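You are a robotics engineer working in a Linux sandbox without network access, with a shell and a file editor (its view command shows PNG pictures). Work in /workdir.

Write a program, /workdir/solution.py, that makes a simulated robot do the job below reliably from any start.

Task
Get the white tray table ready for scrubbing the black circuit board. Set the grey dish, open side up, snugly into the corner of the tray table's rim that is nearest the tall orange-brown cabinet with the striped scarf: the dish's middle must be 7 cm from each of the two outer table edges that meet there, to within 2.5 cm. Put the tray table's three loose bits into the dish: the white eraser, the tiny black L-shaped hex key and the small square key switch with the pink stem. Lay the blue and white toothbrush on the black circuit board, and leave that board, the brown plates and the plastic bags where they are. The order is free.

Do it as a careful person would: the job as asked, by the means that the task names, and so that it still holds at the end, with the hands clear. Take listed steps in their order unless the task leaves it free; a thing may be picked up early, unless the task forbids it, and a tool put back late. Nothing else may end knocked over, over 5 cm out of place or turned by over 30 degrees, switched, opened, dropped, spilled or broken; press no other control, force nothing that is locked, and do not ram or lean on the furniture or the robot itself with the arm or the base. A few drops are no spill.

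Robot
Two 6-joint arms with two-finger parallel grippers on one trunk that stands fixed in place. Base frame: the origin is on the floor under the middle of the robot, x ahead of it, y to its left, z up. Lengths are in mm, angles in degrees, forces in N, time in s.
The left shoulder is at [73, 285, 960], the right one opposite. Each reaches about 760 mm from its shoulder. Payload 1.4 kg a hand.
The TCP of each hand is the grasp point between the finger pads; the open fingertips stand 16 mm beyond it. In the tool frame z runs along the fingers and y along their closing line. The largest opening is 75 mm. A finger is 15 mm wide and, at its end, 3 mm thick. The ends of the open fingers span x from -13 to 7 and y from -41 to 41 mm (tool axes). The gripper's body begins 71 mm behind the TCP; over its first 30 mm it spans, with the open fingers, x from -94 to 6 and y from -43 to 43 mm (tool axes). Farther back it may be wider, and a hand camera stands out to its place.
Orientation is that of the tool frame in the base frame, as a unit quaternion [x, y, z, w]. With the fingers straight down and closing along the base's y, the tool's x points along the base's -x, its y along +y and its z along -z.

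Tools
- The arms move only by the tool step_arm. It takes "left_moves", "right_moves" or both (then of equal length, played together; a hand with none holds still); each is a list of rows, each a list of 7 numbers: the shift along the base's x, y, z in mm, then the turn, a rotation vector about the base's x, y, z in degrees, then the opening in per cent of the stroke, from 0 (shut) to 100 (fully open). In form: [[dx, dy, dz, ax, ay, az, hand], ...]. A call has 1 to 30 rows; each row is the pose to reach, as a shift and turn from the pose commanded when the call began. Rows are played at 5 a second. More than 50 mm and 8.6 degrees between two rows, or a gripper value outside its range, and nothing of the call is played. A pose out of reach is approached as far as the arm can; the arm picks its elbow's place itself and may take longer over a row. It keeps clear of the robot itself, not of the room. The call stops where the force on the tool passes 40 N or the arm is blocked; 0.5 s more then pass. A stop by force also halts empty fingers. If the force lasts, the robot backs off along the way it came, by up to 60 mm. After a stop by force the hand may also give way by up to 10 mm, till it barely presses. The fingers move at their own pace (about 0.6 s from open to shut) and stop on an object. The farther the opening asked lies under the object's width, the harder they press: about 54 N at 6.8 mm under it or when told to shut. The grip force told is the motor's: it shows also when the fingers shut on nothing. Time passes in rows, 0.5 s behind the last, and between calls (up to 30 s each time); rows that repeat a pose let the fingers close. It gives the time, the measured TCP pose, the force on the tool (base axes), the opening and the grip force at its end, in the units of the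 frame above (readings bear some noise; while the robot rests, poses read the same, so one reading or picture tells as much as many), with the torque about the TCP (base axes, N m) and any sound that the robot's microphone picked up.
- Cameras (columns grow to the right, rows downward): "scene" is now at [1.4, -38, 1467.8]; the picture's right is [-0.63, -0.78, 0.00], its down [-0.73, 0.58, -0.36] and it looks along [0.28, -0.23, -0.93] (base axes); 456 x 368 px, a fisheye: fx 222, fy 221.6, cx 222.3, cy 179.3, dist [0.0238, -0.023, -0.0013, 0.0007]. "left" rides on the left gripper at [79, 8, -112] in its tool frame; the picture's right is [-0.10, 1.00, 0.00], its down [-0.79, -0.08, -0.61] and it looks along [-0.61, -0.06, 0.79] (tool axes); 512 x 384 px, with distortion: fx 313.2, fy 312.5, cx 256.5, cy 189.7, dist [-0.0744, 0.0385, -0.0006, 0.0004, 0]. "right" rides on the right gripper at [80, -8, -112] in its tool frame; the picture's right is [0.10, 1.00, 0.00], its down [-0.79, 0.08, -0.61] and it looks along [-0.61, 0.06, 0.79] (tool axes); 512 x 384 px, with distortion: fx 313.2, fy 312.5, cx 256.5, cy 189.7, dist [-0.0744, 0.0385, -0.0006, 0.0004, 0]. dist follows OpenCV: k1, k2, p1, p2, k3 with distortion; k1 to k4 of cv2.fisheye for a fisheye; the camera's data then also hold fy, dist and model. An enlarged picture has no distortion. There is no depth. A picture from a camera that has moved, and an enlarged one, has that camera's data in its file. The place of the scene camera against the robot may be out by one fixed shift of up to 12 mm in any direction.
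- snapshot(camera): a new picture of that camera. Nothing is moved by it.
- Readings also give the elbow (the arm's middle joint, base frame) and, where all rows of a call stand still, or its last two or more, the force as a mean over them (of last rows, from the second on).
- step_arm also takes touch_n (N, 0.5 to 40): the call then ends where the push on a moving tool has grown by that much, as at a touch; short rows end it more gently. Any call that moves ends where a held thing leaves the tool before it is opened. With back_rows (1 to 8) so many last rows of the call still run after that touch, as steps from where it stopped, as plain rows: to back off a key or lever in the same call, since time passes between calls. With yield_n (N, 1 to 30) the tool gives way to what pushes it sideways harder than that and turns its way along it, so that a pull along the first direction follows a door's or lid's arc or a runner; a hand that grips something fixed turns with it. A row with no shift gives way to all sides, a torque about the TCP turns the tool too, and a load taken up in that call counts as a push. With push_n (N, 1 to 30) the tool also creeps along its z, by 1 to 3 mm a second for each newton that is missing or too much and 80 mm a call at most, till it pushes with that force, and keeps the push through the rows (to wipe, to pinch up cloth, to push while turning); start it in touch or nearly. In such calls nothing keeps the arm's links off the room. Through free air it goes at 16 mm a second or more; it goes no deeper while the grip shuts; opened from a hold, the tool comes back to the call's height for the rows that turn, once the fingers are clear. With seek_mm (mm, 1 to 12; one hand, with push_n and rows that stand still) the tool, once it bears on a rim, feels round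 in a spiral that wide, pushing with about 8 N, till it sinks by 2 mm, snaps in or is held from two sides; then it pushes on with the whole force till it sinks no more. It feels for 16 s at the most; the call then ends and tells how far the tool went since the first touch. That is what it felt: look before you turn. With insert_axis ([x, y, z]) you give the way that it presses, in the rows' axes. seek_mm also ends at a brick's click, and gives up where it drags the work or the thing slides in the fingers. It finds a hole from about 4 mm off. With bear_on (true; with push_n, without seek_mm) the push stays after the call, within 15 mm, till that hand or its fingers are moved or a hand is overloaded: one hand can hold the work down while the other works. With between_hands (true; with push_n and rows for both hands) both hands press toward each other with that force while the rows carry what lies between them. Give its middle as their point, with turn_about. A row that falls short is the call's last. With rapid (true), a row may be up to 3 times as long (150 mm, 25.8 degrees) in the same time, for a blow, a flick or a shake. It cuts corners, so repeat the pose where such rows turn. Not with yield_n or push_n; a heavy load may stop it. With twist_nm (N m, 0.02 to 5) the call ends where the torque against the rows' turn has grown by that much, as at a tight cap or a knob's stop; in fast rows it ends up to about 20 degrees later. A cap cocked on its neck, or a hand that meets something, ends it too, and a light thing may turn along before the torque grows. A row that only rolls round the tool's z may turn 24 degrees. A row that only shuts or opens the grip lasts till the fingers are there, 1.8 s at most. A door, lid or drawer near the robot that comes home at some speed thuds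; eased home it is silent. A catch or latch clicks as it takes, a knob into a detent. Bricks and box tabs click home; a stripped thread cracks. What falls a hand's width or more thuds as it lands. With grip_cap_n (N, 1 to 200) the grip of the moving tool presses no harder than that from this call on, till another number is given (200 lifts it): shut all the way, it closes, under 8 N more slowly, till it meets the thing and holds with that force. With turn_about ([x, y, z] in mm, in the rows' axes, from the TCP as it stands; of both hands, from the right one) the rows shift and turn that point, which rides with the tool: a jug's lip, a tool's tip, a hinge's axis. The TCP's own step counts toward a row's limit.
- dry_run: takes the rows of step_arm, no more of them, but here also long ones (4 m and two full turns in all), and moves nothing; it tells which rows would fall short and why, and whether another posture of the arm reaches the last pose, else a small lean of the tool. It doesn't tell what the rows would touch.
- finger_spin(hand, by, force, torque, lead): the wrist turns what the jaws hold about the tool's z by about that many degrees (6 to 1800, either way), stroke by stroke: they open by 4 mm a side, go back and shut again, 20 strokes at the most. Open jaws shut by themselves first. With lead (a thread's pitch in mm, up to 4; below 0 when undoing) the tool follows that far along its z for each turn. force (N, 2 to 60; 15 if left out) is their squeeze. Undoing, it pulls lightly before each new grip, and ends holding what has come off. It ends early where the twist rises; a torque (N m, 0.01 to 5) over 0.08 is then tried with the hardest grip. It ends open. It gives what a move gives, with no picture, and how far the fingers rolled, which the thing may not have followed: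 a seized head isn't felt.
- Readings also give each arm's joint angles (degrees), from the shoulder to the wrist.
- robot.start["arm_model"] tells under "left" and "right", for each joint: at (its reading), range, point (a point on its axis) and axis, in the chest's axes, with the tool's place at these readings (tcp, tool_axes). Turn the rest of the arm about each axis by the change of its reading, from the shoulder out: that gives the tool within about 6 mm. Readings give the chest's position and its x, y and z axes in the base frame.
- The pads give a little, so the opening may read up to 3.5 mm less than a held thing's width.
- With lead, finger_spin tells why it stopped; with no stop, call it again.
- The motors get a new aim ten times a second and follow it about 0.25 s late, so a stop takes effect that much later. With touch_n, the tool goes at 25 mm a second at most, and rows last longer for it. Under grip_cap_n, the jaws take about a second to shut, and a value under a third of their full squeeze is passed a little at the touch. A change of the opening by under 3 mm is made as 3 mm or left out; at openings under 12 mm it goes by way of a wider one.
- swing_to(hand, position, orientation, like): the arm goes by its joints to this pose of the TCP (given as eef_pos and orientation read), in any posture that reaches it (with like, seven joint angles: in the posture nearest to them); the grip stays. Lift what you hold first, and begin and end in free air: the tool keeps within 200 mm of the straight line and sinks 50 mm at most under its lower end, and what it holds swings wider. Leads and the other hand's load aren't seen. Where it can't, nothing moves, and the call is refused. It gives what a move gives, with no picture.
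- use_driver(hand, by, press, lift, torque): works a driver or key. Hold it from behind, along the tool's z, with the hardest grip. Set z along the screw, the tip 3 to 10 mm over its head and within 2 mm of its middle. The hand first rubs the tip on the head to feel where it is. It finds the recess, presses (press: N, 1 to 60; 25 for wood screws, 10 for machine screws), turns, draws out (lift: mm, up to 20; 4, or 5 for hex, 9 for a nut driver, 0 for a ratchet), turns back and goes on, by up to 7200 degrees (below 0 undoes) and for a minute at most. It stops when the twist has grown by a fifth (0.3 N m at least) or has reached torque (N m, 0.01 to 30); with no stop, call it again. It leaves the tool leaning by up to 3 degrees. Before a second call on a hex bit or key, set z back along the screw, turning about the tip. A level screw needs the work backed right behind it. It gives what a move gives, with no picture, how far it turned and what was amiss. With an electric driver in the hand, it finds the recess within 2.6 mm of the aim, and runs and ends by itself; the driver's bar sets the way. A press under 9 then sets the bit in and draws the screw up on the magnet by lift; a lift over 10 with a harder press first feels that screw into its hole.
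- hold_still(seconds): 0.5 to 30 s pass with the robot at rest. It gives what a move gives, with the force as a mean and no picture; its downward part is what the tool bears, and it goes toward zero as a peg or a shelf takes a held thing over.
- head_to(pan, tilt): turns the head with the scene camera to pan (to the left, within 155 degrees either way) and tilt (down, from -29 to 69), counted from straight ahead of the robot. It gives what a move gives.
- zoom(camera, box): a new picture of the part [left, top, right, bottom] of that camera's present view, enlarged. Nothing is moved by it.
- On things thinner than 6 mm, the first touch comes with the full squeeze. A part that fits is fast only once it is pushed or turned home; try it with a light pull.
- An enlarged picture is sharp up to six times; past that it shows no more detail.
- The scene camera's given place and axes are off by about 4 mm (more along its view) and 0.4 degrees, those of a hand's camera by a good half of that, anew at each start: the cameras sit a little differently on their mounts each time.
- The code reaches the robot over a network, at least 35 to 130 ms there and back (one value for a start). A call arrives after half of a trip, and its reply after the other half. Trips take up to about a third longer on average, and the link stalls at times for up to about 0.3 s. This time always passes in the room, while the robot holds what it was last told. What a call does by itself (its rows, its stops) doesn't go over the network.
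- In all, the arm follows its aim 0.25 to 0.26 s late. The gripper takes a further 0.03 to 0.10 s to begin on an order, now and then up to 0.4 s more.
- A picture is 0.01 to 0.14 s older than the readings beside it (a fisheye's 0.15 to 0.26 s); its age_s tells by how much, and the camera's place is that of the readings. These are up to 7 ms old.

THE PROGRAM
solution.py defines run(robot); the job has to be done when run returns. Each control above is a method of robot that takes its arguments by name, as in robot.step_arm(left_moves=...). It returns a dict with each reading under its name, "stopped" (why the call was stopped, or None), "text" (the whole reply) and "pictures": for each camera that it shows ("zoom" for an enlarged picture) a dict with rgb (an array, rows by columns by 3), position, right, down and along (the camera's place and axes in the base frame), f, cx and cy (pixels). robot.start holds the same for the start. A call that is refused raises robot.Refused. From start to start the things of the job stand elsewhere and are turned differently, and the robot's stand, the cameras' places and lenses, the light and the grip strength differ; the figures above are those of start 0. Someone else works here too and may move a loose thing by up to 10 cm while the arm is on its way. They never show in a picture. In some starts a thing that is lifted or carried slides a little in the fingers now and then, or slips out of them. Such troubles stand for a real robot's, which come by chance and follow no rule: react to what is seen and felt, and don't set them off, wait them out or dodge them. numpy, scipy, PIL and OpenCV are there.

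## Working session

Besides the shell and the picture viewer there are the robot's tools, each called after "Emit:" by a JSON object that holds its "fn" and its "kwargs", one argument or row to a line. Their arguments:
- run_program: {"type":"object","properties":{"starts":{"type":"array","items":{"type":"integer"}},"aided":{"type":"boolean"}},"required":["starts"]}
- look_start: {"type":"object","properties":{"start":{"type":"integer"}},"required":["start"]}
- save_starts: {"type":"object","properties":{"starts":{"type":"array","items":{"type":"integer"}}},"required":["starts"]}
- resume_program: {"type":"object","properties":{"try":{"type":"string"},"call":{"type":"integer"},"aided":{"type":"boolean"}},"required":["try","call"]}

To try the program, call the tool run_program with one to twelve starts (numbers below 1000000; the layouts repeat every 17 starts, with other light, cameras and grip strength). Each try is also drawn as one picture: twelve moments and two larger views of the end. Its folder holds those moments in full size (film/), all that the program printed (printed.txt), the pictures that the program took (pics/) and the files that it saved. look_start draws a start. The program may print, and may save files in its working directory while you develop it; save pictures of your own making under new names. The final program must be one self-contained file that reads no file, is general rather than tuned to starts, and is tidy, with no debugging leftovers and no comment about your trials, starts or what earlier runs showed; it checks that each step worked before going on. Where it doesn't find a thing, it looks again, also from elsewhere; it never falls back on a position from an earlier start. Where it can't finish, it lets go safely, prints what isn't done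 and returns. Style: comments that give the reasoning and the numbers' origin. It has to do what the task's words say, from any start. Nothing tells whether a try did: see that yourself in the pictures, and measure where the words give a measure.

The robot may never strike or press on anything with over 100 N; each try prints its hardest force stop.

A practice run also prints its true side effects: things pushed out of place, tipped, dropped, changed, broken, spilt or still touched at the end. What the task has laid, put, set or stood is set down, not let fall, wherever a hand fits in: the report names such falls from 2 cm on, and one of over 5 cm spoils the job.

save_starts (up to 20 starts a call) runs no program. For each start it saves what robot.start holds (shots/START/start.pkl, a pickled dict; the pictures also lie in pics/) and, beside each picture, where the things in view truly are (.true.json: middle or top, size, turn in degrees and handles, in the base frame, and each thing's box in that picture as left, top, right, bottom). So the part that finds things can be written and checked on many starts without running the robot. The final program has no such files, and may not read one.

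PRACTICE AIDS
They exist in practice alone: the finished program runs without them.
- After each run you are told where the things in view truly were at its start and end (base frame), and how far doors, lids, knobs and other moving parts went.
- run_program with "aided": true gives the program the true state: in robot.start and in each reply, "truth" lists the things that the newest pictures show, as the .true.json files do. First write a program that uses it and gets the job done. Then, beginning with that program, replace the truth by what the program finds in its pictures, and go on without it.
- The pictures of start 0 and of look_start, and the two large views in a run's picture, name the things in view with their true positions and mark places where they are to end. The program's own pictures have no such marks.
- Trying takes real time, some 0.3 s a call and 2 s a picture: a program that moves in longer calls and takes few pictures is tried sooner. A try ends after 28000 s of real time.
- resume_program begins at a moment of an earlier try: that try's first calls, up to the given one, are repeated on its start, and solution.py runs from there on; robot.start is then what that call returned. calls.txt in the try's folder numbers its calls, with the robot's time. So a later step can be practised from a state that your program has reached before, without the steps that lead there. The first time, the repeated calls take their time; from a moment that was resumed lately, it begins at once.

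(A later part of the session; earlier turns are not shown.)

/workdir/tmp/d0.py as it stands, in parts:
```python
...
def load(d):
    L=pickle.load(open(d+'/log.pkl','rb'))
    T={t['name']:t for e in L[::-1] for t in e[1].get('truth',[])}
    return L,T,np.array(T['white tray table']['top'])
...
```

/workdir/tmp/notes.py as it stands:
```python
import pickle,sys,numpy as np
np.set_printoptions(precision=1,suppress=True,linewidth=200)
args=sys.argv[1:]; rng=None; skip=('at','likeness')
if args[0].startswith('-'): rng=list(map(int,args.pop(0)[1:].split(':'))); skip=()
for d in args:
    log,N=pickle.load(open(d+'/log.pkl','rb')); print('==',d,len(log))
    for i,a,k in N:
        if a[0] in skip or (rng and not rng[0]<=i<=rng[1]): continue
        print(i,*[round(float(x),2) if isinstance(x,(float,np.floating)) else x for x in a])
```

View /workdir/tmp/a.png

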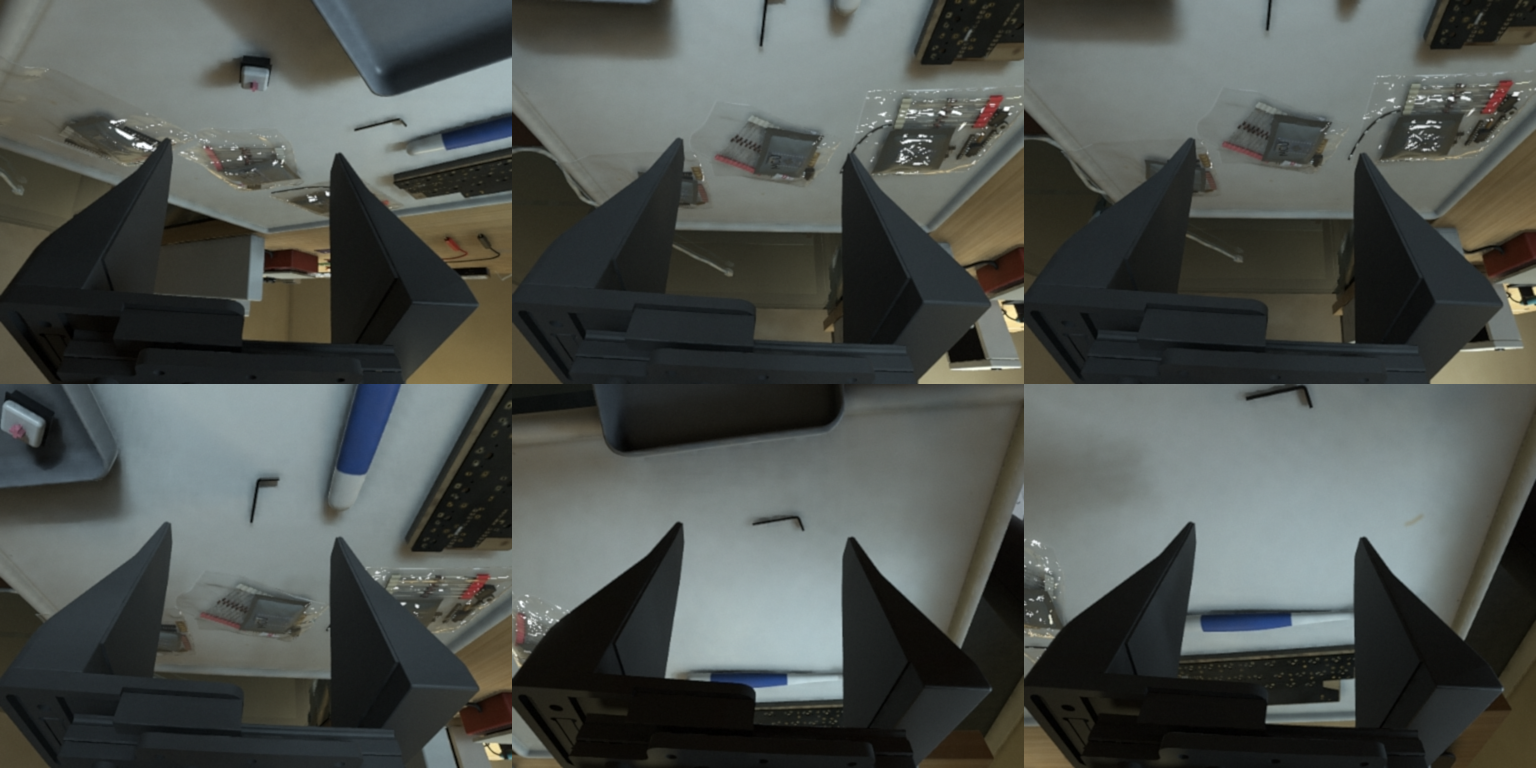

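View /workdir/runs/013_start514/film.png

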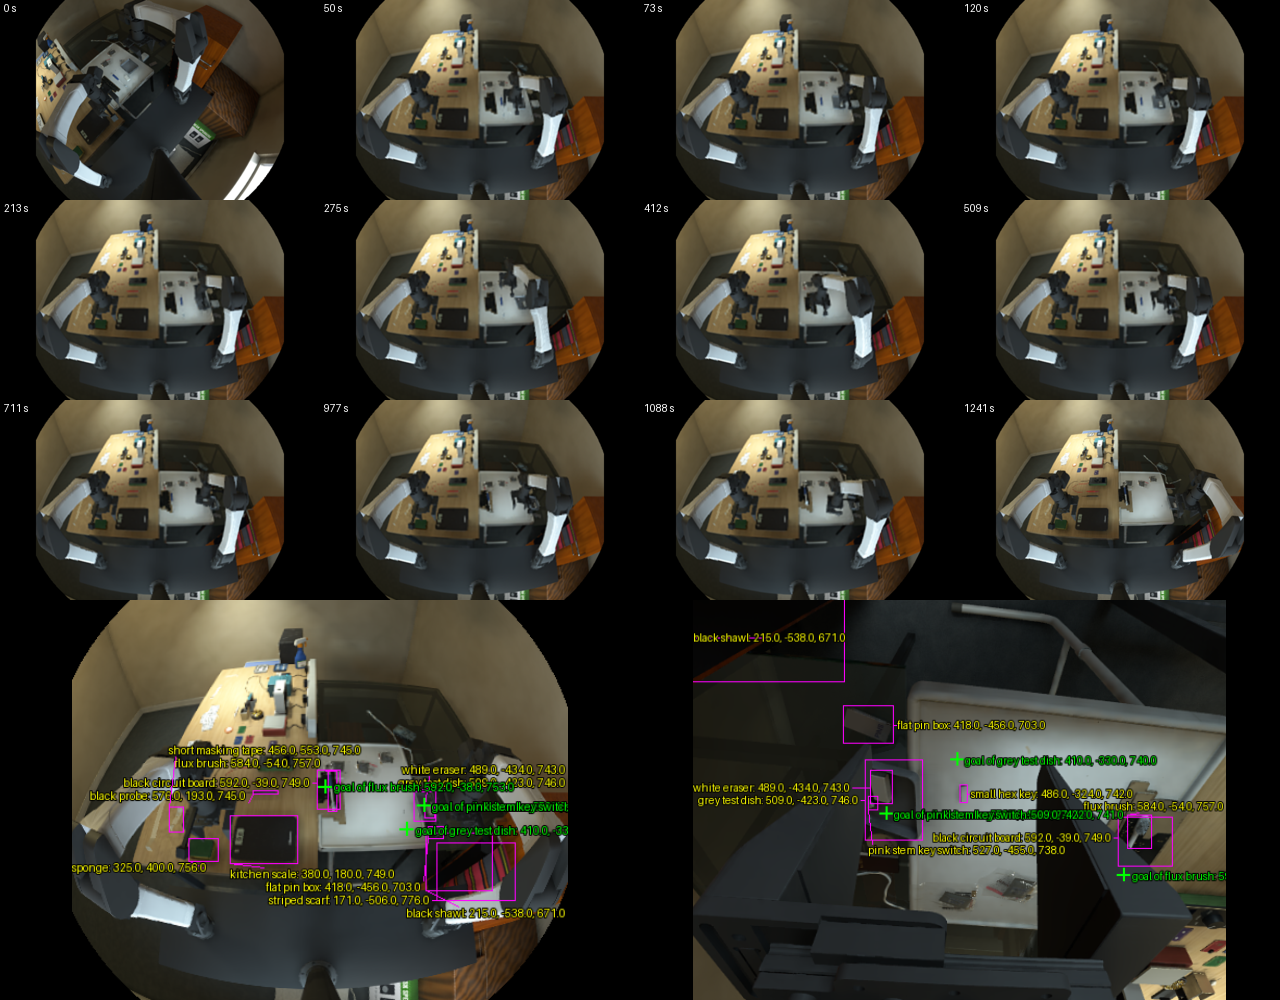

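Emit:
{"fn": "run_program", "kwargs": {
  "starts": [514]
}}

```text
start 514: the program ran to its end; ended at 493 s after 301 calls; force stops 0; side effects: none; picture: runs/014_start514/film.png
truly, at the start (base frame, mm): grey test dish middle [515.0, -301.0, 749.0], turned -3.0 degrees; white tray table top [600.0, -200.0, 740.0], turned 180.0 degrees; white eraser middle [452.0, -220.0, 746.0], turned 82.0 degrees; test dish top [515.0, -301.0, 744.0], turned -3.0 degrees; pink stem key switch middle [621.0, -298.0, 747.0], turned -136.0 degrees; flux brush middle [490.0, -170.0, 748.0], turned 180.0 degrees; black circuit board middle [518.0, -87.0, 747.0], turned 180.0 degrees; kitchen scale middle [380.0, 180.0, 749.0], turned 180.0 degrees; brown stepped plate middle [516.0, -86.0, 744.0], turned 180.0 degrees; brown stepped plate middle [516.0, -86.0, 741.0], turned 180.0 degrees; striped scarf middle [171.0, -506.0, 776.0]; flat pin box middle [418.0, -456.0, 703.0], turned 160.0 degrees; small white carton middle [522.0, -456.0, 711.0], turned -178.0 degrees; black probe middle [576.0, 193.0, 745.0], turned -90.0 degrees; audio jack middle [657.0, -43.0, 743.0], turned 173.0 degrees; narrow red and cream diode strip middle [655.0, -84.0, 742.0], turned 93.0 degrees
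truly, at the end (base frame, mm): grey test dish middle [416.0, -336.0, 749.0], turned 0.0 degrees; white tray table top [600.0, -200.0, 740.0], turned 180.0 degrees; white eraser middle [404.0, -346.0, 750.0], turned 93.0 degrees; test dish top [416.0, -336.0, 744.0], turned 0.0 degrees; small hex key middle [391.0, -303.0, 746.0], turned 62.0 degrees; pink stem key switch middle [448.0, -310.0, 751.0], turned -134.0 degrees; flux brush middle [519.0, -100.0, 756.0], turned -178.0 degrees; black circuit board middle [518.0, -87.0, 747.0], turned 180.0 degrees; kitchen scale middle [380.0, 180.0, 749.0], turned 180.0 degrees; sponge middle [325.0, 400.0, 756.0]; striped scarf middle [171.0, -506.0, 776.0]; flat pin box middle [418.0, -456.0, 703.0], turned 160.0 degrees; black probe middle [576.0, 193.0, 745.0], turned -90.0 degrees; small white carton middle [522.0, -456.0, 711.0], turned -178.0 degrees; black shawl middle [215.0, -538.0, 671.0]; short masking tape middle [456.0, 553.0, 745.0]
Setback with the hex key: it is not seen where it was.
Setback with the hex key: the fingers shut to 0 mm.
Setback with the hex key: it came down on something.
Not done, or not seen to be: hex key.
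```

```bash
cd /workdir; python tmp/notes.py runs/014_start514 | cut -c1-330; python - <<'E'
import pickle
log,N=pickle.load(open('runs/014_start514/log.pkl','rb'))
import re,collections
c=collections.Counter()
for i,(n,kw,r) in enumerate(log):
    if n=='step_arm':
        t=r['text']
        rest=[l for l in t.split('\n') if not re.match(r'(left|right)_|time_s|chest|head pan',l)]
        if any(x.strip() for x in rest):
            k=re.sub(r'[-\d.]+','#',' | '.join(rest)); c[k]+=1
            if c[k]<4: print(i,rest)
print(c)
print(log[50][2]['text']); print(log[50][2].keys())
E
```

```text
== runs/014_start514 302
8 survey Dish [-84.  -99.    0.   -2.3] 0.77; Brush [-109.7   31.6    0.   180. ] 0.85; Eraser [-146.7  -18.5    0.   172.4] 0.74; Switch [ 22.4 -97.1   0.   44.1] 0.97; HexKey [ -7.1  -5.2   0.  355.6] 0.93;
23 survey Dish [-84.  -99.    0.   -2.8] 0.77; Brush [-109.7   31.6    0.   180. ] 0.85; Eraser [-146.7  -18.5    0.   172.4] 0.74; Switch [ 22.4 -97.1   0.   43.9] 0.97; HexKey [ -7.1  -5.2   0.  355.6] 0.93;
23 plan eraser [-152.5  -16.7    0.7] -7.56 8.0 42 [ -99.7 -113.2    4.   177.2]
26 again eraser [-1.7 -1.2  0.  -0.7] 0.71 False
34 down 1.19
35 shut 20.7
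49 down -0.59
58 survey Dish [-83.9 -99.3   0.   -2.3] 0.77; Brush [-109.7   31.6    0.   180. ] 0.85; Eraser [ -97.4 -112.     4.    -3. ] 0.74; Switch [ 22.4 -97.1   0.   44.1] 0.97; HexKey [ -7.1  -5.2   0.  355.6] 0.93;
58 plan key switch [ 22.4 -97.1   2.6] 44.1 32.0 35 [-53.4 -85.5   4.   42.7]
61 again key switch [ 1.4 -2.   0.   1.8] 0.98 False
70 down -0.81
71 shut 14.4
81 down -0.31
90 survey Dish [-83.9 -99.3   0.   -2.3] 0.78; Brush [-109.5   31.6    0.   180. ] 0.85; Eraser [ -97.4 -112.1    4.    -3. ] 0.73; Switch [-49.9 -84.2   4.   59.1] 0.90; HexKey [ -6.9  -5.2   0.  355.6] 0.93;
90 plan hex key [ -4.4 -10.9   1.4] -4.4 16.0 22.3 [-107.9  -73.3    4.    -2.3]
93 setback see_again it is not seen where it was
93 setback transfer it is not seen where it was
99 survey Dish [-84.  -99.3   0.   -2.3] 0.78; Brush [-109.7   31.6    0.   180. ] 0.85; Eraser [ -97.4 -112.1    4.    -3. ] 0.73; Switch [-49.6 -84.1   4.   59.1] 0.89; HexKey [ -7.1  -5.2   0.  355.6] 0.93;
99 plan hex key [ -4.5 -10.9   1.4] -4.4 16.0 22.3 [-87.9 -74.1   4.   -2.3]
102 again hex key [0. 0. 0. 0.] 0.93 True
108 down 1.15
109 shut 0.0
112 setback transfer the fingers shut to 0 mm
120 survey Dish [-83.9 -99.    0.   -2.8] 0.78; Brush [-109.5   31.6    0.   180. ] 0.85; Eraser [ -97.4 -112.     4.    -3. ] 0.73; Switch [-49.6 -84.1   4.   59.1] 0.90; HexKey [ -6.7  -5.4   0.  354.4] 0.94;
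120 plan hex key [ -4.2 -11.2   1.4] -5.6 16.0 22.3 [-107.7  -72.8    4.    -2.8]
123 again hex key [0. 0. 0. 0.] 0.94 True
127 down 0.11
128 shut 2.4
141 down 13.91
142 shut 2.4
152 down 0.07
155 setback transfer it came down on something
163 survey Dish [ -88.1 -120.1    0.     5.6] 0.81; Brush [-109.7   31.6    0.   180. ] 0.85; Eraser [ -99.8 -133.3    4.     4.4] 0.74; Switch [-56.3 -99.1   4.   45.9] 0.93; HexKey [ -7.3  -7.5   0.  355. ] 0.94;
163 plan hex key [ -4.8 -13.2   1.4] -5.0 16.0 22.3 [-115.4  -97.7    4.     5.6]
166 again hex key [0. 0. 0. 0.] 0.94 True
171 down 1.36
172 shut 2.4
183 down 0.82
192 survey Dish [ -86.8 -130.5    0.     6.1] 0.78; Brush [-109.7   31.6    0.   180. ] 0.84; Eraser [ -98.1 -143.7    4.     5.3] 0.73; Switch [ -54.5 -107.6    4.    57.3] 0.94;
194 search hex key False
196 search hex key False
198 search hex key (array([-112.2,  -95.8,    4. ,    7.5]), 0.85)
198 plan toothbrush [-94.7  31.6   1.4] -0.0 16.0 33 [-77.6 103.8   8.  182.2]
201 again toothbrush [ 0.7 -0.9  0.   0. ] 0.77 False
210 down 1.21
211 shut 12.3
221 down 1.49
230 survey Dish [ -86.8 -130.6    0.     6.1] 0.77; Brush [-80.7 102.7   8.  181.9] 0.82; Eraser [ -98.1 -143.9    4.     5.3] 0.74; Switch [ -54.4 -107.5    4.    57.3] 0.94;
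232 search hex key False
234 search hex key False
236 search hex key (array([-112.2,  -96.2,    4. ,    7.5]), 0.84)
236 plan grey dish [-79.9 -81.6   4.7] 6.08 8.0 19.0 [-185.5 -135.5    0.     0. ]
238 again grey dish [ 1.6 -2.6  0.  -2.3] 0.79 False
249 down -0.37
250 shut 1.8
259 down 0.78
269 survey Dish [-183.5 -134.4    0.    -0.1] 0.76; Brush [-80.7 102.6   8.  181.9] 0.82; Eraser [-196.  -145.4    4.     2.3] 0.76; Switch [-151.1 -110.2    4.    41.4] 0.90;
271 search hex key False
273 search hex key False
275 search hex key False
277 search hex key False
279 search hex key False
281 search hex key False
283 search hex key False
285 search hex key False
287 search hex key False
289 search hex key False
291 search hex key False
293 search hex key False
295 search hex key False
297 search hex key False
299 search hex key False
301 search hex key False
1 ["left joints allow a turn about the tool's z of: [130.0, -110.0]", "right joints allow a turn about the tool's z of: [130.0, -110.0]"]
8 ["right joints allow a turn about the tool's z of: [110.0, -130.0]"]
10 ["right joints allow a turn about the tool's z of: [60.0, -180.0]"]
12 ["right joints allow a turn about the tool's z of: [110.0, -120.0]"]
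Counter({"right joints allow a turn about the tool's z of: [#, #]": 223, "left joints allow a turn about the tool's z of: [#, #] | right joints allow a turn about the tool's z of: [#, #]": 1})
time_s: 87.3
left_eef_pos: [280.5, 259.5, 959.5]
left_orientation: [0.0, 1.0, 0.001, 0.003]
left_ft_force: [0.9, -1.2, -0.2]
left_moment: [0.05, -0.02, 0.0]
left_opening: 75.0
left_grip_force: 0.1
left_joint angles: [8.8, -1.0, 0.0, 110.2, 70.5, 90.2, 8.9]
left_elbow: [74.9, 298.1, 1223.9]
right_eef_pos: [494.7, -312.5, 761.5]
right_orientation: [0.023, 0.999, 0.004, 0.041]
right_ft_force: [3.7, 0.3, -2.7]
right_moment: [-0.02, 0.02, 0.01]
right_opening: 20.7
right_grip_force: 53.8
right_joint angles: [-1.9, 53.7, 0.0, 76.4, 45.2, 89.5, 0.7]
right_elbow: [293.1, -308.0, 1115.9]
right joints allow a turn about the tool's z of: [120.0, -120.0]
chest position: [0.0, -0.0, 960.2]
chest axes: [[1.0, 0.0, 0.0], [0.0, 1.0, 0.0], [0.0, 0.0, 1.0]]
head pan, tilt: [-0.1, 55.0]
dict_keys(['stopped', 'text', 'time_s', 'left_eef_pos', 'left_orientation', 'left_ft_force', 'left_moment', 'left_opening', 'left_grip_force', 'left_joint angles', 'left_elbow', 'right_eef_pos', 'right_orientation', 'right_ft_force', 'right_moment', 'right_opening', 'right_grip_force', 'right_joint angles', 'right_elbow', "right joints allow a turn about the tool's z of", 'chest position', 'chest axes', 'head pan, tilt', 'pictures'])
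```

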